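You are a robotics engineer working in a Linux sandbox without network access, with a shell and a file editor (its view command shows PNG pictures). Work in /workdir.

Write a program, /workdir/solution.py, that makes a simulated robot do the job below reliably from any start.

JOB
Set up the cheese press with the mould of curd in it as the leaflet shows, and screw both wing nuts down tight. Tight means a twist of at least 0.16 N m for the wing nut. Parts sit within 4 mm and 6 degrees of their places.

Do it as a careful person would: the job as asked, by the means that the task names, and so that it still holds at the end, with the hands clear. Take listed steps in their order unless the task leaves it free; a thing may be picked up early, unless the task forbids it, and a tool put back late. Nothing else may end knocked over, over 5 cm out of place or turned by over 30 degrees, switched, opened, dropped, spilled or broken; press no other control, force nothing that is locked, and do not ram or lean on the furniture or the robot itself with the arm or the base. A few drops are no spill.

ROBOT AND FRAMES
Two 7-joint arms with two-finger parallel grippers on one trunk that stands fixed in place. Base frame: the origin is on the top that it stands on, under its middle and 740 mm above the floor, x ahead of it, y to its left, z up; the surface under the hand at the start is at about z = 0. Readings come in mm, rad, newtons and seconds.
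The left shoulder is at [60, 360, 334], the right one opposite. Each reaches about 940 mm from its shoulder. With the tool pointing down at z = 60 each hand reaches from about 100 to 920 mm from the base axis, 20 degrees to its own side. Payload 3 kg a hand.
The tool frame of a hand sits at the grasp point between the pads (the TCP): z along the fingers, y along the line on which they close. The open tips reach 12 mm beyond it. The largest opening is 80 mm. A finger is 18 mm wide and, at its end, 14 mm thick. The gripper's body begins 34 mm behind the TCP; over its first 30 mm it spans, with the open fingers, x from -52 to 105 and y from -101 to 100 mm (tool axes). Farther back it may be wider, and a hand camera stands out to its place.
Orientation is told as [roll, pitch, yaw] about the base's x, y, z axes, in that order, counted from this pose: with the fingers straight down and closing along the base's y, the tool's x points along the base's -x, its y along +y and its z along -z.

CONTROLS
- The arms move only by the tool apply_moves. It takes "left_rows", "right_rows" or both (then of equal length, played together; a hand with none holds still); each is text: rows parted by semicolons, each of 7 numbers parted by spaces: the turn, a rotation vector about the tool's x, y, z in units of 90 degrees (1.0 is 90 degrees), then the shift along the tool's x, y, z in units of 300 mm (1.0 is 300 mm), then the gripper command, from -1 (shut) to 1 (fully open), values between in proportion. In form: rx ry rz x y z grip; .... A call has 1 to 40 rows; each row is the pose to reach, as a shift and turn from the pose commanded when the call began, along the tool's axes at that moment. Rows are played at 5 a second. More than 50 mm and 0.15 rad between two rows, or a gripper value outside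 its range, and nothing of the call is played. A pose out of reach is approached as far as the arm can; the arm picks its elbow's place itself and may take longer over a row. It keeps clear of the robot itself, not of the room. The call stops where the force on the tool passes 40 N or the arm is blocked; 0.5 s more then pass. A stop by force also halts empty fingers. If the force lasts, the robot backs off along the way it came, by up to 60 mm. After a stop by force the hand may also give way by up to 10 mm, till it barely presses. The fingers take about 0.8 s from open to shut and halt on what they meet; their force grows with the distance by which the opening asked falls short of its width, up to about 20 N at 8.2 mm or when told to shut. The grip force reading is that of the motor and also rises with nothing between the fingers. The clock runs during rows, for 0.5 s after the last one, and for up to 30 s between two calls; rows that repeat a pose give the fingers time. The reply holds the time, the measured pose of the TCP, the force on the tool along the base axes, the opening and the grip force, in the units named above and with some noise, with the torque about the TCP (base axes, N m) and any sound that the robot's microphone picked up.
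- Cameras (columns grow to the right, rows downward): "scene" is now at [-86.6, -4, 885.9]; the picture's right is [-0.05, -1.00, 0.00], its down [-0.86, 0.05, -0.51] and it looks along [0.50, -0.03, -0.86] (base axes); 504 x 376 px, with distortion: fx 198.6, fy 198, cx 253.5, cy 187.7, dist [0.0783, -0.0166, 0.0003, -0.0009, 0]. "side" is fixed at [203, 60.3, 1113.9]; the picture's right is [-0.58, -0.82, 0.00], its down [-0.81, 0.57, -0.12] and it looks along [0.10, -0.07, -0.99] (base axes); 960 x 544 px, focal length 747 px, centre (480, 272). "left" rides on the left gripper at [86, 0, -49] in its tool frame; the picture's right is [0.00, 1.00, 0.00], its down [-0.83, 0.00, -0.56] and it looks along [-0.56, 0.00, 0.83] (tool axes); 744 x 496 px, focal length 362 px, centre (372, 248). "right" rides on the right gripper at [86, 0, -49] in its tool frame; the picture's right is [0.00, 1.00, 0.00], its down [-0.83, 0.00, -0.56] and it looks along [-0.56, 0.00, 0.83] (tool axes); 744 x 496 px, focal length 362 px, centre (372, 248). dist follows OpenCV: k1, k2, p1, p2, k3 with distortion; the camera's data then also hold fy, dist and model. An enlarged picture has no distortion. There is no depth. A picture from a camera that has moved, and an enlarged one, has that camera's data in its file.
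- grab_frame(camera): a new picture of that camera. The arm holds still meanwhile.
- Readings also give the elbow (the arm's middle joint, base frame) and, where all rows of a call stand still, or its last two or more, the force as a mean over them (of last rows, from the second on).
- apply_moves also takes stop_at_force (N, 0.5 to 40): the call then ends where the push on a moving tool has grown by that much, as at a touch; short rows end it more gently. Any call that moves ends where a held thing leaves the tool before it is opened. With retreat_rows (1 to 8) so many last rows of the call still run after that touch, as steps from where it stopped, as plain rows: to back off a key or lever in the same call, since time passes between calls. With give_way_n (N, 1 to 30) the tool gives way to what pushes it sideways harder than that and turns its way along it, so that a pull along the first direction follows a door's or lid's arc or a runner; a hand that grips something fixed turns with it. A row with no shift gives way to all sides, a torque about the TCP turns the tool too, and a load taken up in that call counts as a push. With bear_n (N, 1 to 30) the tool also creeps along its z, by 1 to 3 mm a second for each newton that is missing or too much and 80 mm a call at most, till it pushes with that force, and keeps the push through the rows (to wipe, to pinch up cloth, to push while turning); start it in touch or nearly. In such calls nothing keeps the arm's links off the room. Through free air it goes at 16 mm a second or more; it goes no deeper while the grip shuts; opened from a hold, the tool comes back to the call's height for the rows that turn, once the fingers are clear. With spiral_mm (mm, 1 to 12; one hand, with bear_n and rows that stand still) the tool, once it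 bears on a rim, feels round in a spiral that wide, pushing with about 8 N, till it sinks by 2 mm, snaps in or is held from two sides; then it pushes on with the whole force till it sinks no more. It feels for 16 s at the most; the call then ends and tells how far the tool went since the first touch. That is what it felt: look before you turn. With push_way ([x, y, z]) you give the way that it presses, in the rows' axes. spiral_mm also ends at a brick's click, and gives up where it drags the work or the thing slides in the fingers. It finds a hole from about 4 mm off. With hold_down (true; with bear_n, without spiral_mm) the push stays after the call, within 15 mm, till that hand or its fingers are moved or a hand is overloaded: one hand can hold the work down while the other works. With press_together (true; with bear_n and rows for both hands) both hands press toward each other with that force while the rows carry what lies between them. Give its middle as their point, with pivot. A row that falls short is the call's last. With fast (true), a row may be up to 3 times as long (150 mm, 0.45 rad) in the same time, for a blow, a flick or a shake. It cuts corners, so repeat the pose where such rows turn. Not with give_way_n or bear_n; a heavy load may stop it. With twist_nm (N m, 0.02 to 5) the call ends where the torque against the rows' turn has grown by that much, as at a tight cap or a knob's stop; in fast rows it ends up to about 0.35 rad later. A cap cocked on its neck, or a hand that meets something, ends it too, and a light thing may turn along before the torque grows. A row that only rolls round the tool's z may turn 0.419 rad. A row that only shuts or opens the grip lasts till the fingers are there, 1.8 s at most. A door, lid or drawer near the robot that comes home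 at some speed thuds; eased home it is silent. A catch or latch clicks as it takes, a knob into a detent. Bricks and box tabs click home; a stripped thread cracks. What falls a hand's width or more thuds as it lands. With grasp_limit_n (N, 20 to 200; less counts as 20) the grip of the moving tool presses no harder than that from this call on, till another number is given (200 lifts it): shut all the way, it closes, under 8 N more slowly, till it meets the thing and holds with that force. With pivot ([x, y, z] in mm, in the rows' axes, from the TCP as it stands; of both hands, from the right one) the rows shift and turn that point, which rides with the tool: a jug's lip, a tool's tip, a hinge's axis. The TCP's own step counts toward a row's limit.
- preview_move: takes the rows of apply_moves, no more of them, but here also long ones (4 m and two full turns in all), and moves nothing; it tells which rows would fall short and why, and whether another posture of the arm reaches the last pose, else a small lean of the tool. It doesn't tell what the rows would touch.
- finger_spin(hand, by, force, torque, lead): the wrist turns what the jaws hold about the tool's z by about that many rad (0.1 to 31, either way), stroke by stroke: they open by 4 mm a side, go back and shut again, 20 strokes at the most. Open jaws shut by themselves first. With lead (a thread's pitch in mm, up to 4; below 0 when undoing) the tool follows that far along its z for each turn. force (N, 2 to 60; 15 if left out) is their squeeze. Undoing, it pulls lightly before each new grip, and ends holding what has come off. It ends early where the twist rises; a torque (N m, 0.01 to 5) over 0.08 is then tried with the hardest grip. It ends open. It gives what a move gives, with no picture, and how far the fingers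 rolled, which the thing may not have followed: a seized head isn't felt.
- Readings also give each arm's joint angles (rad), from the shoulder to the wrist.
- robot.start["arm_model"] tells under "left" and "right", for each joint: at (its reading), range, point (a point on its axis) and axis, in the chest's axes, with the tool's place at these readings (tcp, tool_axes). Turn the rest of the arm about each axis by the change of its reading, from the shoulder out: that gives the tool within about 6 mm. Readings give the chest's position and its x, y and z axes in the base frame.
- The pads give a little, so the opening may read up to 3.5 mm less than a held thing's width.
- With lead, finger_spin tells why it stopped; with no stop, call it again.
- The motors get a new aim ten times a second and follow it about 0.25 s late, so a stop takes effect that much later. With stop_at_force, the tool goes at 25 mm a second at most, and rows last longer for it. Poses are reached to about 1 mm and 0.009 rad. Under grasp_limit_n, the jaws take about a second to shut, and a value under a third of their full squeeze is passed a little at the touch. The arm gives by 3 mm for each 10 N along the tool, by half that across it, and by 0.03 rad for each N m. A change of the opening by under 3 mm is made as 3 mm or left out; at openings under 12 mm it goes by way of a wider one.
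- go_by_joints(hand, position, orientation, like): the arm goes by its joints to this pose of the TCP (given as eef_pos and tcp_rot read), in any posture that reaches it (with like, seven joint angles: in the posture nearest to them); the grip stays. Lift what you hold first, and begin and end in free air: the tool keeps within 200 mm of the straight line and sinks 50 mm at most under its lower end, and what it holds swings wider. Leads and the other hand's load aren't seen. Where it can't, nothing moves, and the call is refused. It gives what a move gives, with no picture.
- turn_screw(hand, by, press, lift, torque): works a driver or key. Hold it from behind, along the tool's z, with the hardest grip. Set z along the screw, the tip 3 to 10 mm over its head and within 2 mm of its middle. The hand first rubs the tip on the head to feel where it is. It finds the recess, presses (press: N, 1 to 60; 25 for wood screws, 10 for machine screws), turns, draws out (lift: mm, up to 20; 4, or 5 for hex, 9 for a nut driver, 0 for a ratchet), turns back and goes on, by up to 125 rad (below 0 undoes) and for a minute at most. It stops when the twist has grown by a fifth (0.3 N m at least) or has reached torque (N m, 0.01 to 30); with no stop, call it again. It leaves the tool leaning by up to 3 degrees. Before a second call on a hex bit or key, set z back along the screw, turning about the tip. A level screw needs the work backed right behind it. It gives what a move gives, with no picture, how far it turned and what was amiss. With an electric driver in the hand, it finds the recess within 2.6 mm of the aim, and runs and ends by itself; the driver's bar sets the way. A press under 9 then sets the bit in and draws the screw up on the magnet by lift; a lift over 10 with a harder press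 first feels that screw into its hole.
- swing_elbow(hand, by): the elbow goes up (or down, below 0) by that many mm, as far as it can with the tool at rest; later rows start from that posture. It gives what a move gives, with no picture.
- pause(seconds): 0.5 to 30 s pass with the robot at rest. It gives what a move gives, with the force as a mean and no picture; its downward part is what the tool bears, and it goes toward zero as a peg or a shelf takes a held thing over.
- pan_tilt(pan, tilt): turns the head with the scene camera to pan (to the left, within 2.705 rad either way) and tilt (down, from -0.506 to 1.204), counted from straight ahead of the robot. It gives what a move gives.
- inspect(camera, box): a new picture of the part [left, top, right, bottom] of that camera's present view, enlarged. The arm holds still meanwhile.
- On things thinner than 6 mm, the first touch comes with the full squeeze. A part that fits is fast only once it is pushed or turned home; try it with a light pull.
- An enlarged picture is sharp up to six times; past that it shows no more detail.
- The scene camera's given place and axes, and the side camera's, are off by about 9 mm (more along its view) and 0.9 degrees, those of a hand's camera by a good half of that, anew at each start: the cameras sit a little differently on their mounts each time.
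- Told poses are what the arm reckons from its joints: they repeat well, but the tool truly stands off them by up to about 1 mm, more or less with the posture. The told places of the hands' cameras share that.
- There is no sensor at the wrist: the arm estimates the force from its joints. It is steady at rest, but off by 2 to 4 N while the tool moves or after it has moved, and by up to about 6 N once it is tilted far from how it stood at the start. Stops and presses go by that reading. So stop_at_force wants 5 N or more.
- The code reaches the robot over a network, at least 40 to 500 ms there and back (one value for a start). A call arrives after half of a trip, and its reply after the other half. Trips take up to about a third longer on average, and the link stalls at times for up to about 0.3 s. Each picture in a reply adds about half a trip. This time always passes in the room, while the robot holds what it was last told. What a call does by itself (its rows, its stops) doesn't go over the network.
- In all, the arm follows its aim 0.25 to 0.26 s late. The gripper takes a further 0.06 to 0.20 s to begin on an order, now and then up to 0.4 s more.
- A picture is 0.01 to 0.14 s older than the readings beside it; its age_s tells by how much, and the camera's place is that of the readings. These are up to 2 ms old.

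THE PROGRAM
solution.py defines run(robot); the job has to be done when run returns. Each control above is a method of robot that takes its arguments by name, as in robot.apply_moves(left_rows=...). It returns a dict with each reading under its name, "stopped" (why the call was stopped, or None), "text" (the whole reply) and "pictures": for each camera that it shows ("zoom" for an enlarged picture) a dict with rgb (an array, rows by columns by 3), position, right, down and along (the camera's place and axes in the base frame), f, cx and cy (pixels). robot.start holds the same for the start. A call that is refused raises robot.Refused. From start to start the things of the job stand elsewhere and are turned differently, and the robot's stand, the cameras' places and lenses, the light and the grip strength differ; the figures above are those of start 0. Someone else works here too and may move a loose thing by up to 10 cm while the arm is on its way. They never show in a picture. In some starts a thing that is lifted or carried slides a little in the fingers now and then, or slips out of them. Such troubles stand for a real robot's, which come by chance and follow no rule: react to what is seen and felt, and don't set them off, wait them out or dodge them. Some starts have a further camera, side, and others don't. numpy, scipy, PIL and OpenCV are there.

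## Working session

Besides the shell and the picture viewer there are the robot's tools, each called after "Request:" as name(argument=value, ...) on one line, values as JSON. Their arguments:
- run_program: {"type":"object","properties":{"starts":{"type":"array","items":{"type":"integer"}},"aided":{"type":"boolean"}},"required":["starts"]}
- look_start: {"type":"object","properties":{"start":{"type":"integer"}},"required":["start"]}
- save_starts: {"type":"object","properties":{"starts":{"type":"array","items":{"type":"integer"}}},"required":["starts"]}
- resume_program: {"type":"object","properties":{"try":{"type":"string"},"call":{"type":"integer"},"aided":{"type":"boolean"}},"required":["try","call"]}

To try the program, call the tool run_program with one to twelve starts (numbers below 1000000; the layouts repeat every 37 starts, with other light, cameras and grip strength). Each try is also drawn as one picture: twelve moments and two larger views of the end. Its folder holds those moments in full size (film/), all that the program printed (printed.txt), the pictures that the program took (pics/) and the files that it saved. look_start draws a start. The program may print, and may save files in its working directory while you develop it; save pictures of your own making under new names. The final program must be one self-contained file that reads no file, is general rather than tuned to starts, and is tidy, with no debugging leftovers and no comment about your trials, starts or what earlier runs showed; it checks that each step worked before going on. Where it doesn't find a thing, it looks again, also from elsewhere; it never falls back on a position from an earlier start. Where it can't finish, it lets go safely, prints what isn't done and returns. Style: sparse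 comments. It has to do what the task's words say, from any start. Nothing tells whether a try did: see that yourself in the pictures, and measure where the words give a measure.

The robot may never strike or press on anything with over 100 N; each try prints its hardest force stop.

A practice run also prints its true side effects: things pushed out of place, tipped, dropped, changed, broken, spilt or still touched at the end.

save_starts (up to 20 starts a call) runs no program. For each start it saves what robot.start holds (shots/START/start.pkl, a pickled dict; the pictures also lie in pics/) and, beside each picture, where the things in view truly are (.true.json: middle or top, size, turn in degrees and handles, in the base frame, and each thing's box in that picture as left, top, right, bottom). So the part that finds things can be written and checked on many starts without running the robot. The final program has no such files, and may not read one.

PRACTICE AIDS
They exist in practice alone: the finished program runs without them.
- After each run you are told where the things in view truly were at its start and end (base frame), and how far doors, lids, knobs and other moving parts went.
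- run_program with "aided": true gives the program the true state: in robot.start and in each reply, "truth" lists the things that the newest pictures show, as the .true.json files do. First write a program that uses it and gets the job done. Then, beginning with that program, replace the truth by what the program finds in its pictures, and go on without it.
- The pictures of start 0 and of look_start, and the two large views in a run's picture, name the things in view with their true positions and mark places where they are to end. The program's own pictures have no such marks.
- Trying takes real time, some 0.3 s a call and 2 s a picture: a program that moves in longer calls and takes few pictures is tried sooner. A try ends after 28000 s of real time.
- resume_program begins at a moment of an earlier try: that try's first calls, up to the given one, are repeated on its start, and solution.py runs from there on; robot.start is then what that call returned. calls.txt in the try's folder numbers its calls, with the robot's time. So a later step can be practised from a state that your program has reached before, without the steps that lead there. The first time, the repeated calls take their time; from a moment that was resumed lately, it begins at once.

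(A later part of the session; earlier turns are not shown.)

```bash
cd /workdir && ls && wc -l src/* && cat src/e_arm.py
```

```text
build.sh
dev.py
devlib.py
devtail.py
devvis.py
dims.py
ed.py
exp.sh
extra_small.py
fake.py
kin0.py
lg.sh
lsstarts.py
meas.py
mont.py
ortho.py
p_offline.py
pics
pt.sh
q.py
rs.sh
runs
shots
solution.py
sph0.py
src
start0
surveys
v
   208 src/a_kin.py
   226 src/b_shapes.py
   142 src/c_parts.py
   415 src/d_vision.py
   368 src/e_arm.py
   150 src/f_room.py
   229 src/g_plan.py
   521 src/h_job.py
  2259 total


# ---------------------------------------------------------- the robot's body

# Spheres (x, y, z, radius) that cover each link of the right arm, in its own frame. The left arm is its mirror image.
LINK_BALLS = [np.array(balls, float) for balls in (
    [(0, 0, -170, 62), (0, 0, -110, 62), (0, -30, -50, 66), (0, -70, 0, 62), (0, 0, 0, 62)],
    [(0, 0, 70, 62), (0, -50, 35, 66), (0, -110, 0, 66), (0, -170, 0, 64)],
    [(0, 0, -100, 62), (20, 10, -55, 64), (82, 55, 0, 58), (50, 35, -25, 64), (82, 10, 0, 58)],
    [(0, 0, 55, 58), (-40, 35, 30, 64), (-82, 75, 0, 64), (-82, 115, 0, 62)],
    [(0, 0, -225, 62), (0, 30, -185, 58), (0, 65, -135, 42), (0, 85, -90, 38), (0, 92, -45, 42),
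     (0, 80, 0, 52), (0, 35, 0, 52)],
    [(0, 0, 10, 52), (45, 10, 5, 52), (88, 35, 0, 50), (88, -15, 0, 50)])]
LINK_RADII = np.concatenate(LINK_BALLS)[:, 3]
SHOULDER_BALLS = len(LINK_BALLS[0]) + len(LINK_BALLS[1])
FOREARM_BALLS = len(LINK_BALLS[4]) + len(LINK_BALLS[5])

HAND_BALLS = np.array(
    [(0, y, -54, 21) for y in np.linspace(-82, 82, 13)]
    + [(0, y, -80, 25) for y in np.linspace(-78, 78, 7)]
    + [(x, y, z, 8) for x in (-44, -32) for y in (-7, 7) for z in (-44, -55, -66)]
    + [(90, 0, -56, 20), (72, 0, -68, 10), (58, 0, -74, 10), (44, 0, -80, 10), (30, 0, -85, 10)]
    + [(0, 0, -95, 36), (0, 0, -127, 52), (0, 0, -160, 52)]
    + [(x, y, -120, 22) for x in (-13, 13) for y in (-70, -48, 48, 70)], float)
TIP_POINTS = np.array([p for p in itertools.product(
    np.linspace(-9, 9, 5), np.linspace(0, 14, 4), np.linspace(-6, 12, 5))
    if abs(p[0]) == 9 or p[1] in (0, 14) or p[2] == 12])
FINGER_BALLS = np.array([(0, 12, -13, 9), (0, 16, -22, 10), (0, 17, -32, 10)], float)
HAND_MARGIN, TIP_MARGIN, LINK_MARGIN, TRAVEL_MARGIN = 2, 1.2, 10, 22
HOME = np.array([0, -0.3, 0, -2.2, 0, 2.0, 0])
JOINT_WEIGHTS = np.array([1.2, 1.2, 0.8, 1, 0.5, 0.5, 0.3])


def hand_balls(opening, fine=True):
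    tip = np.column_stack([TIP_POINTS, np.full(len(TIP_POINTS), TIP_MARGIN)]) if fine else [(0, 7, 3, 15)]
    finger = np.vstack([tip, FINGER_BALLS]) + (0, opening / 2, 0, 0)
    return np.vstack([HAND_BALLS + (0, 0, 0, HAND_MARGIN), finger, finger * (1, -1, 1, 1)])


def hand_clearance(obstacles, poses, opening):
    balls = hand_balls(opening)
    return clearance(obstacles, spread(poses, balls[:, :3]), balls[:, 3], 8)


def fingers(opening):
    h = opening / 2
    outlines = [[(h - 0.5, -8), (h + 16, -8), (h + 15, 13), (h - 0.5, 13)],
                [(h + 1, -6), (h + 8, -45), (h + 32, -45), (h + 28, -20), (h + 16, -6)]]
    sideways = pose(R=np.column_stack([EY, EZ, EX]))
    return Model([Prism(outline, -10, 10, frame=spin(EZ, angle) @ sideways)
                  for outline in outlines for angle in (0, PI)])


def camera_pose(picture):
    R = np.column_stack([picture["right"], picture["down"], picture["along"]])
    return pose(picture["position"], Rotation.from_matrix(R).as_matrix())


class Setback(Exception):
    """A step went wrong in a way that another attempt may mend."""


class Stuck(Setback):
    """A hand can't go back the way it came."""


class Arm:
    """One arm with its gripper and camera."""

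    def __init__(self, room, side):
        self.room, self.side, self.robot = room, side, room.robot
        self.chain = Chain(side, self.robot.start)
        self.aim, self.jaws, self.held, self.grasp = self.T, 80.0, None, None
        self.camera = Camera(inv(self.T) @ camera_pose(self.robot.start["pictures"][side]))
        self.rng, self.way_out, self.barred = np.random.default_rng(0), [], []
        mirror = 1 if side == "right" else -1
        self.links = [balls[:, :3] * ((1, 1, mirror) if k % 2 else (1, mirror, 1)) for k, balls in enumerate(LINK_BALLS)]

    def reading(self, name):
        return np.array(self.room.readings[f"{self.side}_{name}"])

    @property
    def T(self):
        return pose(self.reading("eef_pos"), Rotation.from_euler("xyz", self.reading("tcp_rot")).as_matrix() @ DOWN)

    @property
    def q(self):
        return self.chain.from_reading(self.reading("joint angles"))

    @property
    def opening(self):
        return float(self.reading("opening"))

    @property
    def other(self):
        return next(arm for arm in self.room.arms if arm is not self)

    def present_grasp(self):
        part, grasp = self.held.model, self.grasp
        T = part.nearest_alike(self.held.T, inv(grasp.T), part is NUT)
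        return Grasp(inv(T), grasp.width, grasp.ajar, grasp.cost, grasp.final)

    # Checks

    def link_centres(self, frames):
        return np.concatenate([spread(T, centres) for T, centres in zip(frames, self.links)], -2)

    def body(self, q=None):
        frames, hand = self.chain.frames(self.q if q is None else q), hand_balls(80, False)
        return Balls(np.vstack([self.link_centres(frames), apply(frames[7], hand[:, :3])]),
                     np.concatenate([LINK_RADII, hand[:, 3]]))

    def clearance(self, q, obstacles, riders=None):
        """The gap that the links, and any spheres that ride on the tool, keep at each posture."""
        frames = self.chain.frames(q)
        centres, radii = self.link_centres(frames), LINK_RADII + LINK_MARGIN
        hand = HAND_BALLS[::2] if riders is None else riders
        outer = np.concatenate([centres[..., -FOREARM_BALLS:, :], spread(frames[7], hand[:, :3])], -2)
        sizes = np.concatenate([radii[-FOREARM_BALLS:], hand[:, 3] + 5])
        own = (norm(outer[..., None, :] - centres[..., None, :SHOULDER_BALLS, :])
               - sizes[:, None] - LINK_RADII[:SHOULDER_BALLS]).min((-1, -2))
        if riders is not None:
            centres = np.concatenate([centres, outer[..., FOREARM_BALLS:, :]], -2)
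            radii = np.concatenate([radii, hand[:, 3]])
        return np.minimum(own, clearance(obstacles, centres[..., SHOULDER_BALLS:, :], radii[SHOULDER_BALLS:]))

    def riders(self):
        balls = hand_balls(self.opening, False)
        if self.held is None:
            return balls
        cover = self.held.model.cover
        return np.vstack([balls, np.column_stack([apply(self.held.T, cover[:, :3]), cover[:, 3]])])

    def trace(self, q, poses, obstacles):
        """Follows tool poses (..., steps, 4, 4) from postures q: the end postures and the room to spare.

        Nearness to a joint's limit and brisk joint motion count as want of room.
        """
        room = np.full(len(q), np.inf)
        q = q.copy()
        for k in range(poses.shape[-3]):
            live = np.flatnonzero(room > 0)
            if len(live):
                step = poses[k] if poses.ndim == 3 else poses[live, k]
                new, miss = self.chain.follow(q[live], step)
                spare = np.min([self.clearance(new, obstacles), (self.chain.slack(new) - 0.1) * 150,
                                (0.36 - abs(new - q[live])[:, :6].max(1)) * 150, (1 - miss) * 100], 0)
                room[live], q[live] = np.minimum(room[live], spare), new
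        return q, room

    def can_follow(self, poses, obstacles):
        return self.trace(self.q[None], np.array(in_steps(self.aim, poses, 25, 0.15)), obstacles)[1][0] > -4

    def best_leg(self, legs, costs, obstacles):
        """The cheapest of some straight approaches that the arm can follow: cost, index, first posture."""
        best = (np.inf, None, None)
        order = np.argsort(costs)
        for batch in (order[k:k + 16] for k in range(0, len(order), 16)):
            if costs[batch[0]] > best[0] - 0.6:
                break
            ends, index = self.chain.postures(legs[batch, -1], 0.09, 0.11)
            if not len(ends):
                continue
            index, room = batch[index], np.minimum(self.clearance(ends, obstacles), (self.chain.slack(ends) - 0.1) * 150)
            ranked = np.argsort(costs[index] + self.strain(ends, room))
            ranked = ranked[room[ranked] > 0]
            for few in (ranked[k:k + size] for k, size in ((0, 40), (40, 160), (200, 600))):
                if not len(few) or best[0] < np.inf and few[0] != ranked[0]:
                    break
                q, spare = self.trace(ends[few], legs[index[few], ::-1], obstacles)
                kept = [k for k in np.argsort(costs[index[few]] + self.strain(q, spare)) if spare[k] > 0][:20]
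                if kept:
                    q, chosen = q[kept], index[few][kept]
                    swung = np.vstack([q + way * 0.08 * self.chain.self_motion(q) for way in (-1, 1)])
                    forward = self.trace(swung, legs[np.tile(chosen, 2)], obstacles)[1].reshape(2, -1).min(0)
                    cost = np.where(forward > 0, costs[chosen] + self.strain(q, np.minimum(spare[kept], forward)), np.inf)
                    if cost.min() < best[0]:
                        best = (cost.min(), chosen[cost.argmin()], q[cost.argmin()])
        return best

    def strain(self, q, room):
        """The cost of postures that are odd, far off, near the shoulder's singularity or short of room."""
        return (0.25 * norm((q - HOME) * JOINT_WEIGHTS) + 0.1 * norm((q - self.q) * JOINT_WEIGHTS)
                + 3 * np.maximum(0.15 - abs(q[:, 1]), 0) + np.clip(1 - room / 25, 0, 2))

    def route(self, goal, obstacles):
        """Postures between which the arm can go straight by its joints, from here to the goal."""
        riders, chain = self.riders(), self.chain
        ends = np.array([self.q, goal])
        tools = chain.tool(ends)
        ups = tools[:, 2, :3]
        level = self.held is not None and self.held.model.stays_level

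        def gaps(q):
            room = self.clearance(q, obstacles, riders)
            if level:
                room[(chain.tool(q)[:, 2, :3] @ ups.T).max(1) < np.cos(0.4)] = -np.inf
            for barred in self.barred:
                room[norm((q - barred) * JOINT_WEIGHTS) < min(0.4, 0.7 * norm((ends - barred) * JOINT_WEIGHTS).min())] = -np.inf
            return room

        lifted = [ends]
        for _ in range(8):
            tools[:, 2, 3] += 25
            lifted.append(np.clip(chain.follow(lifted[-1], tools)[0], chain.low + 0.1, chain.high - 0.1))
        lifted_gaps = gaps(np.vstack(lifted)).reshape(-1, 2)
        usable = np.minimum.accumulate(lifted_gaps) >= np.minimum(lifted_gaps[0], 2)
        anchors, widening = np.array(lifted)[usable], 40

        def is_free(q):
            """The margin may be short only near the ends and straight over them."""
            needed = lifted_gaps[usable] - 2 + widening * cdist(q * JOINT_WEIGHTS, anchors * JOINT_WEIGHTS)
            return gaps(q) >= np.minimum(needed.min(1), TRAVEL_MARGIN)

        def edge_is_free(a, b):
            return is_free(np.linspace(a, b, int(norm((a - b) * JOINT_WEIGHTS) / 0.03) + 2)).all()

        if edge_is_free(*ends):
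            return [goal]
        nodes = anchors
        for scatter, widening in ((0.3, 40), (0.6, 40), (1.0, 20), (0.5, 8)):
            mix = self.rng.uniform(size=(120, 1))
            more = np.vstack([lifted[6][0] * mix + lifted[6][1] * (1 - mix), self.rng.choice(anchors, 120)])
            more += self.rng.normal(size=more.shape) * np.repeat([[scatter], [scatter / 2]], 120, 0)
            if level:
                for _ in range(3):
                    T = chain.tool(more)
                    T[:, :3, :3] = turn(np.cross(T[:, :3, :3] @ ups[0], EZ)) @ T[:, :3, :3]
                    more = chain.follow(more, T, (1, 1))[0]
            nodes = np.vstack([nodes, more[chain.slack(more) > 0.1]])
            nodes = np.vstack([ends, nodes[2:][is_free(nodes[2:])]])
            lengths = cdist(nodes * JOINT_WEIGHTS, nodes * JOINT_WEIGHTS) + 0.4
            passed = set()
            for _ in range(150):
                before = dijkstra(lengths, indices=1, return_predecessors=True)[1]
                if before[0] < 0:
                    break
                path = [0]
                while path[-1] != 1:
                    path.append(before[path[-1]])
                for a, b in zip(path, path[1:]):
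                    if (a, b) not in passed and not edge_is_free(nodes[a], nodes[b]):
                        lengths[a, b] = lengths[b, a] = 0
                        break
                    passed.add((a, b))
                else:
                    return list(nodes[path[1:]])
        raise Setback(f"no free way for the {self.side} arm")

    # Motions

    def call(self, control, **arguments):
        try:
            reply = getattr(self.robot, control)(**arguments)
        except self.robot.Refused as refusal:
            raise Setback(f"{control} was refused: {refusal}")
        self.room.readings = {**self.room.readings, **reply}
        stop = reply.get("stopped")
        dev_call(self, control, arguments, reply)  #dev
        if stop:
            self.aim = self.T
            if "left the tool" in stop and self.held:
                self.held = None
                raise Setback("the part slipped out of the fingers")
        return stop

    def play(self, steps, jaws=None, **options):
        """Plays tool poses as rows and tells why they were stopped, if they were."""
        jaws = [self.jaws] * len(steps) if jaws is None else jaws
        for k in range(0, len(steps), 40):
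            rows = []
            for T, opening in zip(steps[k:k + 40], jaws[k:k + 40]):
                D = inv(self.aim) @ T
                row = [*rotvec(D[:3, :3]) / (PI / 2), *D[:3, 3] / 300, np.clip(opening / 40 - 1, -1, 1)]
                rows.append(" ".join(f"{value:.6f}" for value in row))
            dev_predict(self, steps[k:k + 40])  #dev
            before = self.aim
            stop = self.call("apply_moves", **{f"{self.side}_rows": ";".join(rows)}, **options)
            self.jaws = opening
            if stop and "on the row's line" in stop:
                self.aim = nearest_on([before, *steps[k:k + 40]], self.T)
            if stop:
                return stop
            self.aim = T
            if "bear_n" in options:
                self.aim = T @ pose(EZ * (inv(T) @ self.T)[2, 3])
            elif gap(self.T, T)[0] > 6 or "out of reach" in self.room.readings["text"]:
                self.aim = self.T
                return "it fell short"
        return None

    def feel(self, *poses, speed=25, force=7):
        """Moves until the tool touches something, and tells whether it did."""
        stop = self.play(in_steps(self.aim, poses, speed / 5, 0.05), stop_at_force=force)
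        if stop and "force" not in stop:
            raise Setback(f"the {self.side} arm stopped: {stop}")
        return stop is not None

    def move(self, *poses, speed=70):
        stop = self.play(in_steps(self.aim, poses, speed / 5, 0.1))
        if stop:
            raise Setback(f"the {self.side} arm stopped: {stop}")

    def grip(self, opening):
        if abs(opening - self.jaws) > 0.5 or self.held is None and abs(opening - self.opening) > 3:
            self.play([self.aim], [opening])

    def back_out(self):
        """Leaves tight quarters the way the hand came in."""
        way, self.way_out = self.way_out, []
        for T in way:
            if T[2, 3] > self.aim[2, 3] - 3 and self.feel(T, force=14):
                self.way_out = way
                raise Stuck(f"the {self.side} hand is caught")

    def travel(self, goal, obstacles):
        for via in self.route(goal, obstacles):
            parts = int(norm((via - self.q) * JOINT_WEIGHTS) / 1.0) + 1
            for q in np.linspace(self.q, via, parts + 1)[1:]:
                T = self.chain.tool(q)
                angles = Rotation.from_matrix(T[:3, :3] @ DOWN).as_euler("xyz")
                log("  go", self.q, "->", q) if DEV.get("go") else 0  #dev
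                self.barred.append(q)
                stop = self.call("go_by_joints", hand=self.side, position=T[:3, 3].tolist(),
                                 orientation=angles.tolist(), like=self.chain.to_reading(q).tolist())
                if stop or norm(self.body().centres - self.body(q).centres).max() > 70:
                    self.aim = self.T
                    raise Setback(f"the {self.side} arm left its way: {stop}")
                self.aim = T
                self.barred.pop()

    def look(self, around=None, margin=8):
        """A picture from the hand's camera, enlarged to take in the given points."""
        whole = View(self.robot.start["pictures"][self.side], self.T, self.camera)
        share = 1
        if around is not None:
            around = np.vstack([around + margin * way for way in np.vstack([np.eye(3), -np.eye(3)])])
            uv = np.clip(whole.project(around)[0], 0, whole.size)
            share = max((np.ptp(uv, axis=0) / whole.size).max(), 1 / 5)
        if share > 0.8:
            picture = self.robot.grab_frame(camera=self.side)["pictures"][self.side]
        else:
            size = whole.size * share
            corner = np.clip((uv.min(0) + uv.max(0) - size) / 2, 0, whole.size - size)
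            frame = np.rint([*corner, *corner + size]).astype(int).tolist()
            picture = self.robot.inspect(camera=self.side, box=frame)["pictures"]["zoom"]
        tool = pose(self.T[:3, 3], (camera_pose(picture) @ inv(self.camera.told))[:3, :3])
        held = [self.held.carried(tool)] if self.held else []
        return View(picture, tool, self.camera, [Thing(fingers(self.opening), tool)] + held)


def nearest_on(poses, T):
    """The pose on a path that is nearest to a given one."""
    options = []
    for A, B in zip(poses, poses[1:]):
        way = (B - A)[:3, 3]
        options.append(between(A, B, np.clip((T - A)[:3, 3] @ way / (way @ way + 1e-9), 0, 1)))
    return min(options, key=lambda option: gap(option, T) @ np.array([1, 50]))


def in_steps(start, poses, shift, angle):
    steps = []
    for end in poses:
        far, wide = gap(start, end)
        count = int(max(far / shift, wide / angle)) + 1
        steps += [between(start, end, k / count) for k in range(1, count + 1)]
        start = end
    return steps
```

```bash
cd /workdir && cat src/a_kin.py src/b_shapes.py src/f_room.py
```

```text
"""Sets up the cheese press as the leaflet shows and tightens both wing nuts.

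Lengths are in mm, poses are 4x4 matrices in the base frame.
"""
import itertools
from contextlib import suppress

import cv2
import numpy as np
from scipy import ndimage
from scipy.linalg import block_diag
from scipy.optimize import least_squares
from scipy.sparse.csgraph import dijkstra
from scipy.spatial.distance import cdist
from scipy.spatial.transform import Rotation

PI = np.pi
EX, EY, EZ = np.eye(3)
DOWN = np.diag([-1.0, 1.0, -1.0])


class Failed(Exception):
    pass


# ---------------------------------------------------------------- geometry

def unit(v):
    v = np.asarray(v, float)
    return v / np.maximum(np.linalg.norm(v, axis=-1, keepdims=True), 1e-12)


def norm(v):
    return np.linalg.norm(v, axis=-1)


def turn(vector):
    return Rotation.from_rotvec(np.asarray(vector, float)).as_matrix()


def rotvec(R):
    return Rotation.from_matrix(R).as_rotvec()


def pose(p=(0, 0, 0), R=np.eye(3)):
    T = np.eye(4)
    T[:3, :3], T[:3, 3] = R, p
    return T


def spin(axis, angle):
    return pose(R=turn(np.asarray(axis) * angle))


def inv(T):
    return pose(-T[:3, :3].T @ T[:3, 3], T[:3, :3].T)


def moved(T, by):
    return pose(T[:3, 3] + by, T[:3, :3])


def apply(T, points):
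    return np.asarray(points, float) @ T[:3, :3].T + T[:3, 3]


def spread(poses, points):
    """Points carried by each of a stack of poses."""
    return points @ poses[..., :3, :3].swapaxes(-1, -2) + poses[..., None, :3, 3]


def axes(z, y):
    z = unit(z)
    x = unit(np.cross(y, z))
    return np.column_stack([x, np.cross(z, x), z])


def level_axes(T):
    """A pose's axes, turned about its z until its y lies level."""
    return axes(T[:3, 2], np.cross(T[:3, 2], EZ) + 1e-6 * T[:3, 1])


def swing(a, b):
    """The least rotation that takes one direction to another."""
    axis = np.cross(a, b)
    return turn(unit(axis) * np.arctan2(norm(axis), a @ b))


def heading(angle):
    angle = np.asarray(angle, float)
    return np.stack([np.cos(angle), np.sin(angle), 0 * angle], -1)


def wrap(angle, period=2 * PI):
    return (angle + period / 2) % period - period / 2


def between(A, B, t):
    w = rotvec(A[:3, :3].T @ B[:3, :3])
    return pose(A[:3, 3] + t * (B[:3, 3] - A[:3, 3]), A[:3, :3] @ turn(w * t))


def gap(A, B):
    return norm(A[:3, 3] - B[:3, 3]), norm(rotvec(A[:3, :3].T @ B[:3, :3]))


# -------------------------------------------------------------- kinematics

LINK_A = [0, 0, 0, 82.5, -82.5, 0, 88]
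LINK_D = [0, 0, 316, 0, 384, 0, 0]
LINK_TWIST = [0, -1, 1, 1, -1, 1, 1]
FLANGE = pose((0, 0, 207), np.diag([-1.0, -1.0, 1.0]))
JOINT_SIGN = {"left": np.array([-1, 1, -1, -1, -1, -1, -1.0]),
              "right": np.array([1, 1, 1, -1, 1, -1, 1.0])}
JOINT_ZERO = np.array([0, 0, 0, 0, 0, PI, 0])


def link_step(i, q):
    c, s = np.cos(q), np.sin(q)
    sa = LINK_TWIST[i]
    ca = 1 - abs(sa)
    T = np.zeros(np.shape(q) + (4, 4))
    T[..., 0, 0], T[..., 0, 1], T[..., 0, 3] = c, -s, LINK_A[i]
    T[..., 1, 0], T[..., 1, 1], T[..., 1, 2], T[..., 1, 3] = s * ca, c * ca, -sa, -sa * LINK_D[i]
    T[..., 2, 0], T[..., 2, 1], T[..., 2, 2], T[..., 2, 3] = s * sa, c * sa, ca, ca * LINK_D[i]
    T[..., 3, 3] = 1
    return T


class Chain:
    """Kinematics of one arm."""

    def __init__(self, side, start):
        model = start["arm_model"][side]
        self.sign = JOINT_SIGN[side]
        self.shoulder = np.add(model["point"][0], start["chest position"])
        ends = self.from_reading(np.array(model["range"]).T)
        self.low, self.high = ends.min(0), ends.max(0)

    def from_reading(self, reading):
        return self.sign * np.asarray(reading, float) + JOINT_ZERO

    def to_reading(self, q):
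        return (q - JOINT_ZERO) * self.sign

    def frames(self, q):
        """The seven link frames and the tool frame."""
        T, out = pose(self.shoulder), []
        for i in range(7):
            T = T @ link_step(i, q[..., i])
            out.append(T)
        return out + [T @ FLANGE]

    def tool(self, q):
        return self.frames(q)[-1]

    def slack(self, q):
        return np.minimum(q - self.low, self.high - q).min(-1)

    def postures(self, tools, step=0.12, slack=0.08):
        """All postures for a stack of tool poses, and the index of the pose of each."""
        tools = np.reshape(tools, (-1, 4, 4))
        last = np.arange(self.low[6] + slack, self.high[6] - slack, step)
        T6 = (tools @ inv(FLANGE))[:, None] @ np.linalg.inv(link_step(6, last))
        v = np.einsum("...ji,...j->...i", T6[..., :3, :3], self.shoulder - T6[..., :3, 3])
        a, upper, fore = LINK_A[3], LINK_D[2], LINK_D[4]
        k = complex(upper * fore - a * a, a * (upper + fore))
        c = ((v ** 2).sum(-1) - upper ** 2 - fore ** 2 - 2 * a * a) / (2 * abs(k))
        q4 = -np.angle(k) - np.arccos(np.clip(c, -1, 1))
        vx = a - upper * np.sin(q4) - a * np.cos(q4)
        vy = a * np.sin(q4) - upper * np.cos(q4) - fore
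        i, j = np.nonzero((abs(c) < 1) & (abs(v[..., 2]) < vx) & (q4 > self.low[3] + slack))
        v, q4, vx, vy, T6 = v[i, j], q4[i, j], vx[i, j], vy[i, j], T6[i, j]
        first = np.arcsin(v[:, 2] / vx)
        found = []
        for q5 in (first, wrap(PI - first)):
            q6 = np.arctan2(vy, vx * np.cos(q5)) - np.arctan2(v[:, 1], v[:, 0])
            q6 = wrap(q6 - 1.9) + 1.9
            lower = (link_step(3, q4) @ link_step(4, q5) @ link_step(5, q6))[:, :3, :3]
            R = T6[:, :3, :3] @ lower.transpose(0, 2, 1)
            for s in (1, -1):
                found.append(np.column_stack([
                    np.arctan2(s * R[:, 1, 2], s * R[:, 0, 2]), s * np.arccos(np.clip(R[:, 2, 2], -1, 1)),
                    np.arctan2(s * R[:, 2, 1], -s * R[:, 2, 0]), q4, q5, q6, last[j]]))
        q, index = np.concatenate(found), np.tile(i, 4)
        ok = self.slack(q) >= slack
        return q[ok], index[ok]

    def jacobian(self, q):
        frames = self.frames(q)
        z = np.stack([T[..., :3, 2] for T in frames[:7]], -2)
        arm = frames[7][..., None, :3, 3] - np.stack([T[..., :3, 3] for T in frames[:7]], -2)
        return np.concatenate([np.cross(z, arm) / 1000, z], -1).swapaxes(-1, -2), frames[7]

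    def follow(self, q, tools, shares=(1 / 3, 1 / 2, 1, 1)):
        """The postures that the least joint motion from q gives at the tool poses, and by how much they miss."""
        for share in (*shares, None):
            J, T = self.jacobian(q)
            swing = np.cross(T[..., :3, :3], tools[..., :3, :3], axis=-2).sum(-1) / 2
            error = np.concatenate([(tools[..., :3, 3] - T[..., :3, 3]) / 1000, swing], -1)
            if share is None:
                return q, norm(error) * 1000
            Jt = J.swapaxes(-1, -2)
            q = q + share * (Jt @ np.linalg.solve(J @ Jt + 1e-5 * np.eye(6), error[..., None]))[..., 0]

    def self_motion(self, q):
        """The direction in which the joints can move with the tool at rest."""
        return np.linalg.svd(self.jacobian(q)[0])[2][..., -1, :]


# ------------------------------------------------------------------ shapes

class Solid:
    """A convex outline drawn out from z0 to z1, with round holes (x, y, radius) through it."""

    def __init__(self, z0, z1, holes=(), frame=None):
        self.z0, self.z1, self.holes, self.frame = z0, z1, holes, frame
        self.back = None if frame is None else inv(frame)

    def local(self, points):
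        return points if self.frame is None else apply(self.back, points)

    def distance(self, points):
        P = self.local(points)
        a = self.flat_distance(P[..., :2])
        for x, y, r in self.holes:
            a = np.maximum(a, r - np.hypot(P[..., 0] - x, P[..., 1] - y))
        b = np.maximum(self.z0 - P[..., 2], P[..., 2] - self.z1)
        return np.minimum(np.maximum(a, b), 0) + np.hypot(np.maximum(a, 0), np.maximum(b, 0))

    def pierced(self, points, eye):
        """How far each line of sight from a point to the eye runs inside the solid."""
        P = self.local(points)
        D = self.local(eye) - P
        length = norm(D)
        D = D / length[:, None] + 1e-9
        a, b = (self.z0 - P[:, 2]) / D[:, 2], (self.z1 - P[:, 2]) / D[:, 2]
        near, far = self.flat_span(P[:, :2], D[:, :2])
        near = np.maximum(np.maximum(near, np.minimum(a, b)), 0)
        far = np.minimum(np.minimum(far, np.maximum(a, b)), length)
        inside = np.maximum(far - near, 0)
        for x, y, r in self.holes:
            a, b = circle_span(P[:, :2] - (x, y), D[:, :2], r)
            inside -= np.maximum(np.minimum(far, b) - np.maximum(near, a), 0)
        return inside

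    def edges(self, eye, spacing):
        """Points and tangents of all edges and outlines, as seen from the eye."""
        found = self.own_edges(self.local(eye), spacing)
        for x, y, r in self.holes:
            found += [circle_edge(x, y, z, r, spacing) for z in (self.z0, self.z1)]
        P, D = (np.concatenate(a) for a in zip(*found))
        return (P, D) if self.frame is None else (apply(self.frame, P), D @ self.frame[:3, :3].T)

    def corners(self):
        P = np.array([(x, y, z) for x, y in self.outline for z in (self.z0, self.z1)])
        return P if self.frame is None else apply(self.frame, P)


def circle_span(P, D, radius):
    a, b = (D ** 2).sum(1), (P * D).sum(1)
    root = np.sqrt(np.maximum(b * b - a * ((P ** 2).sum(1) - radius ** 2), 0))
    return (-b - root) / a, (-b + root) / a


def circle_edge(x, y, z, radius, spacing):
    angle = np.linspace(0, 2 * PI, max(int(2 * PI * radius / spacing), 14), endpoint=False)
    return heading(angle) * radius + (x, y, z), heading(angle + PI / 2)


def line_edge(a, b, spacing):
    a, b = np.asarray(a, float), np.asarray(b, float)
    n = max(int(norm(b - a) / spacing), 1)
    return a + np.outer((np.arange(n) + 0.5) / n, b - a), np.tile(unit(b - a), (n, 1))


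class Cylinder(Solid):
    def __init__(self, radius, z0, z1, bore=0, at=(0, 0)):
        super().__init__(z0, z1, [(*at, bore)] if bore else [])
        self.radius, self.at = radius, np.array(at, float)
        self.outline = heading(np.arange(16) * PI / 8)[:, :2] * radius + at

    def flat_distance(self, P):
        return norm(P - self.at) - self.radius

    def flat_span(self, P, D):
        return circle_span(P - self.at, D, self.radius - 0.02)

    def own_edges(self, eye, spacing):
        found = [circle_edge(*self.at, z, self.radius, spacing) for z in (self.z0, self.z1)]
        v = eye[:2] - self.at
        if norm(v) > self.radius and self.z1 - self.z0 > 2:
            for side in (1, -1):
                p = self.at + self.radius * heading(
                    np.arctan2(v[1], v[0]) + side * np.arccos(self.radius / norm(v)))[:2]
                found.append(line_edge((*p, self.z0), (*p, self.z1), spacing))
        return found


class Prism(Solid):
    def __init__(self, outline, z0, z1, holes=(), frame=None):
        super().__init__(z0, z1, holes, frame)
        self.outline = np.array(outline, float)
        side = unit(np.roll(self.outline, -1, 0) - self.outline)
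        self.normals = np.column_stack([side[:, 1], -side[:, 0]])
        self.offsets = (self.normals * self.outline).sum(1)

    def flat_distance(self, P):
        return (P @ self.normals.T - self.offsets).max(-1)

    def flat_span(self, P, D):
        rate = D @ self.normals.T
        t = (self.offsets - 0.01 - P @ self.normals.T) / rate
        return np.where(rate < 0, t, -np.inf).max(1), np.where(rate > 0, t, np.inf).min(1)

    def own_edges(self, eye, spacing):
        found = []
        for a, b in zip(self.outline, np.roll(self.outline, -1, 0)):
            found += [line_edge((*a, z), (*b, z), spacing) for z in (self.z0, self.z1)]
            found.append(line_edge((*a, self.z0), (*a, self.z1), spacing))
        return found


class Coil(Cylinder):
    """A coil spring: a tube to the touch, a wound wire to the eye."""

    def __init__(self, radius, wire, turns):
        """turns gives the wire's height after so many turns from its middle."""
        counts, heights = np.array(turns).T
        super().__init__(radius + wire, 0, heights[0] + heights[-1], radius - wire)
        t = np.arange(counts[0], counts[-1], 1 / 36)
        self.wire = wire
        self.line = heading(2 * PI * t) * radius + np.outer(np.interp(t, counts, heights), EZ)
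        self.core = Balls(self.line, np.full(len(t), 0.85 * wire))

    def pierced(self, points, eye):
        return self.core.hides(points, eye) * 1.0

    def edges(self, eye, spacing):
        skip = max(int(spacing / norm(self.line[1] - self.line[0])), 1)
        P, D = self.line[::skip], unit(np.gradient(self.line, axis=0))[::skip]
        side = unit(np.cross(D, P - eye)) * self.wire
        return np.vstack([P + side, P - side]), np.vstack([D, D])


def box(x0, x1, y0, y1, z0, z1, holes=()):
    return Prism([(x0, y0), (x1, y0), (x1, y1), (x0, y1)], z0, z1, holes)


class Model:
    """A rigid body made of solids."""

    def __init__(self, solids):
        self.solids = solids
        self.corners = np.concatenate([s.corners() for s in solids])
        self.low, self.high = self.corners.min(0), self.corners.max(0)
        self.middle = (self.low + self.high) / 2
        self.reach = norm(self.corners - self.middle).max()
        self.height = self.low[2] + self.high[2]

    def distance(self, points):
        return np.min([s.distance(points) for s in self.solids], 0)

    def hides(self, points, eye):
        return sum(s.pierced(points, eye) for s in self.solids) > 0.25

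    def edges(self, eye, spacing):
        P, D = (np.concatenate(a) for a in zip(*[s.edges(eye, spacing) for s in self.solids]))
        seen = ~self.hides(P, eye)
        return P[seen], D[seen]


class Thing:
    """A model at a pose. It can serve as a solid of a larger model."""

    def __init__(self, model, T=np.eye(4)):
        self.model, self.T, self.back = model, T, inv(T)
        self.middle = apply(T, model.middle)
        self.low, self.high = self.corners().min(0), self.corners().max(0)

    def corners(self):
        return apply(self.T, self.model.corners)

    def distance(self, points):
        return self.model.distance(apply(self.back, points))

    def pierced(self, points, eye):
        sight, off = points.mean(0) - eye, self.middle - eye
        nearest = unit(sight) * np.clip(off @ unit(sight), 0, norm(sight))
        if norm(off - nearest) > self.model.reach + norm(points - points.mean(0)).max():
            return np.zeros(len(points))
        return self.model.hides(apply(self.back, points), apply(self.back, eye)) * 1.0

    def hides(self, points, eye):
        return self.pierced(points, eye) > 0

    def edges(self, eye, spacing):
        P, D = self.model.edges(apply(self.back, eye), spacing)
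        return apply(self.T, P), D @ self.T[:3, :3].T

    def carried(self, T):
        return Thing(self.model, T @ self.T)


class Balls:
    """A body made of spheres."""

    def __init__(self, centres, radii):
        self.centres, self.radii = centres, radii
        self.low, self.high = (centres - radii[:, None]).min(0), (centres + radii[:, None]).max(0)

    def distance(self, points):
        return (cdist(points, self.centres) - self.radii).min(1)

    def hides(self, points, eye):
        way, off = unit(eye - points), self.centres - eye
        ahead = -way @ off.T
        return ((ahead > 0) & (ahead < norm(points - eye)[:, None])
                & ((off ** 2).sum(1) - ahead ** 2 < self.radii ** 2)).any(1)


def clearance(obstacles, centres, radii, enough=40):
    """The least gap between any obstacle and each set of spheres."""
    points = centres.reshape(-1, 3)
    radii = np.broadcast_to(radii, centres.shape[:-1]).ravel()
    gaps = np.full(len(points), float(enough))
    low, high = (points - (radii + enough)[:, None]).T, (points + (radii + enough)[:, None]).T
    for thing in obstacles:
        near = np.arange(len(points))
        for k in (2, 1, 0):
            near = near[(low[k, near] < thing.high[k]) & (high[k, near] > thing.low[k])]
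        if len(near):
            gaps[near] = np.minimum(gaps[near], thing.distance(points[near]) - radii[near])
    return gaps.reshape(centres.shape[:-1]).min(-1)


# ---------------------------------------------------------------- the room

def block(*bounds, at=np.eye(4)):
    return Thing(Model([box(*bounds)]), at)


def robot_stand(arms):
    """The arms' feet, as wide as the robot keeps clear of them, and the camera mast between them."""
    stand = [Thing(Model([Cylinder(62, 0, 170), Cylinder(60, 0, 800, at=(-10, 0))]))]
    foot = Model([Cylinder(101, 0, 85), Cylinder(91, 0, 185), box(-155, 20, -95, 95, 0, 120)])
    return stand + [Thing(foot, pose(arm.chain.shoulder * (1, 1, 0))) for arm in arms]


def leaflet(views, mat):
    """The leaflet's board, which leans back behind the mat."""
    slope = mat.T @ pose((MAT.high[0] + 3, 0, 0), turn(EY * 0.42))
    along = np.arange(-900, 900, 5.0)
    points = np.stack(np.meshgrid([15], along, np.arange(20, 90, 10), indexing="ij"), -1)[0]
    white = share("white or steel", apply(slope, points), views).mean(1)
    middle = along[np.argmax(ndimage.uniform_filter1d(white, 88))]
    return block(0, 120, middle - 245, middle + 245, -20, 345, at=slope)


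def rests_under(parts):
    """The blocks under the bars and the rail under the washers."""
    raised = [thing for thing in parts if thing.model.raised and thing.low[2] > MAT_TOP + 5]
    found = [block(x - 8, x + 8, -25, 25, MAT_TOP, MAT_TOP + 10, at=pose(thing.middle * (1, 1, 0), level(thing.T)))
             for thing in raised if thing.model is not WASHER for x in (-50, 50)]
    for a, b in itertools.combinations([thing.middle * (1, 1, 0) for thing in raised if thing.model is WASHER], 2):
        if norm(b - a) < 60:
            found.append(block(-7.5, 7.5, -22, norm(b - a) + 22, MAT_TOP, MAT_TOP + 8, at=pose(a, axes(EZ, b - a))))
    return found


def level(T):
    return turn(EZ * np.arctan2(T[1, 0], T[0, 0]))


# Where the left camera stands and looks (x, y) during a survey, and its roll; mirrored on the right.
SURVEY = [((250, 60, 450), (330, 60), -0.5), ((400, 170, 440), (340, 230), -1.2), ((320, 310, 450), (330, 310), 0),
          ((400, 470, 440), (330, 400), 1.2), ((260, 550, 450), (330, 520), 0.4)]
BY_SIZE = (MOULD, DISH, DRAIN, FOLLOWER, WOODEN_BAR, METAL_BAR, PUSHER, WASHER, SPRING, NUT)


class Room:
    """The robot, the furniture, the loose parts, and the press with what is stacked in it."""

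    def __init__(self, robot):
        self.robot, self.readings = robot, robot.start
        self.arms = [Arm(self, side) for side in ("left", "right")]
        self.stand = robot_stand(self.arms)
        self.furniture = [block(130, 900, -900, 900, -50, 262), block(650, 900, -900, 900, 0, 900)]
        self.mat = self.frame = None
        self.loose, self.stacked = [], []
        self.shifts = itertools.cycle([(0, 0, 0), (40, 50, 30), (-30, -40, 60)])

    def press(self):
        return [self.frame] + [thing.carried(self.frame.T) for thing in self.stacked] if self.frame else []

    def things(self, without=None):
        return [thing for thing in self.loose if thing is not without] + self.press()

    def fixtures(self, without=None):
        return self.stand + self.furniture + self.things(without)

    def obstacles(self, arm, without=None, parked=False):
        return self.fixtures(without) + [arm.other.body(self.park_posture(arm.other) if parked else None)]

    def park_posture(self, arm):
        return np.array([0.85 * np.sign(arm.chain.shoulder[1]), -0.55, 0, -2.15, 0, 1.6, 0])

    def is_parked(self, arm):
        return abs(arm.q - self.park_posture(arm)).max() < 0.3

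    def park(self, arm):
        if not self.is_parked(arm):
            self.travel(arm, self.park_posture(arm))

    def travel(self, arm, goal):
        arm.travel(goal, self.obstacles(arm))

    def draw_back(self):
        for arm in self.arms:
            x, y, z = arm.T[:3, 3]
            arm.move(pose((min(x, 470), y, max(z, 390)), arm.T[:3, :3]), speed=120)

    def view_from(self, arm, eye, at, roll):
        camera = pose(eye, axes(np.subtract(at, eye), turn(EZ * roll) @ EX))
        _, _, q = arm.best_leg(np.array([[camera @ inv(arm.camera.mount)]]), np.zeros(1), self.obstacles(arm))
        if q is None or arm.clearance(q[None], self.obstacles(arm), arm.riders())[0] < 15:
            return []
        with suppress(Setback):
            self.travel(arm, q)
        return [arm.look()]

    def survey(self):
        """Pictures of the whole table, each time from other places."""
        views, shift = [], next(self.shifts)
        for arm in self.arms:
            self.park(arm.other)
            arm.grip(80)
            side = np.sign(arm.chain.shoulder[1])
            for eye, (x, y), roll in SURVEY:
                views += self.view_from(arm, np.add(eye, shift) * (1, side, 1), (x, side * y, 0), side * roll)
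        return views

    def take_in(self):
        """Calibrates the cameras on the mat and the larger parts, and maps the table."""
        self.draw_back()
        views, cameras = self.survey(), [arm.camera for arm in self.arms]
        marks = [Thing(MAT, pose(mat.middle * (1, 1, 0), level(mat.T @ spin(EZ, PI * (mat.T[0, 0] < 0)))))
                 for mat in find(MAT, views, None, doubt=5)]
        if not marks:
            raise Setback("the mat wasn't found")
        for camera in cameras:
            camera.balance(views, marks[0])
        board = leaflet(views, marks[0])
        for part in (FRAME, DISH, DRAIN, FOLLOWER, WOODEN_BAR):
            marks += find(part, views, marks[0], others=marks[1:], avoid=self.stand + [board], doubt=4)
        for doubt in (8, 2):
            marks = calibrate(cameras, views, marks, doubt)
        self.mat = marks[0]
        self.find_frame(views)
        self.furniture = [block(-400, 1000, -1200, 1200, -50, 0), board,
                          block(-155, 155, -420, 420, -10, MAT_TOP, at=self.mat.T),
                          block(365, 900, -1200, 1200, 0, 1100, at=self.mat.T)]
        self.list_parts(views, [step[0] for step in STEPS])
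        self.furniture += rests_under(self.loose)

    def find_frame(self, views):
        found = find(FRAME, views, self.mat, avoid=self.stand)
        if not found:
            raise Setback("the frame wasn't found")
        self.set_frame(found[0].T)

    def set_frame(self, T):
        if self.frame and T[:3, 0] @ self.frame.T[:3, 0] < 0:
            T = T @ spin(EZ, PI)
        self.frame = Thing(FRAME, T)

    def find(self, part, views, count=1, bounds=TABLE_TOP, without=None):
        return find(part, views, self.mat, count, bounds, self.things(without), self.stand + self.furniture[1:2])

    def list_parts(self, views, wanted):
        self.loose = []
        for part in BY_SIZE:
            if part in wanted:
                self.loose += self.find(part, views, wanted.count(part))
```

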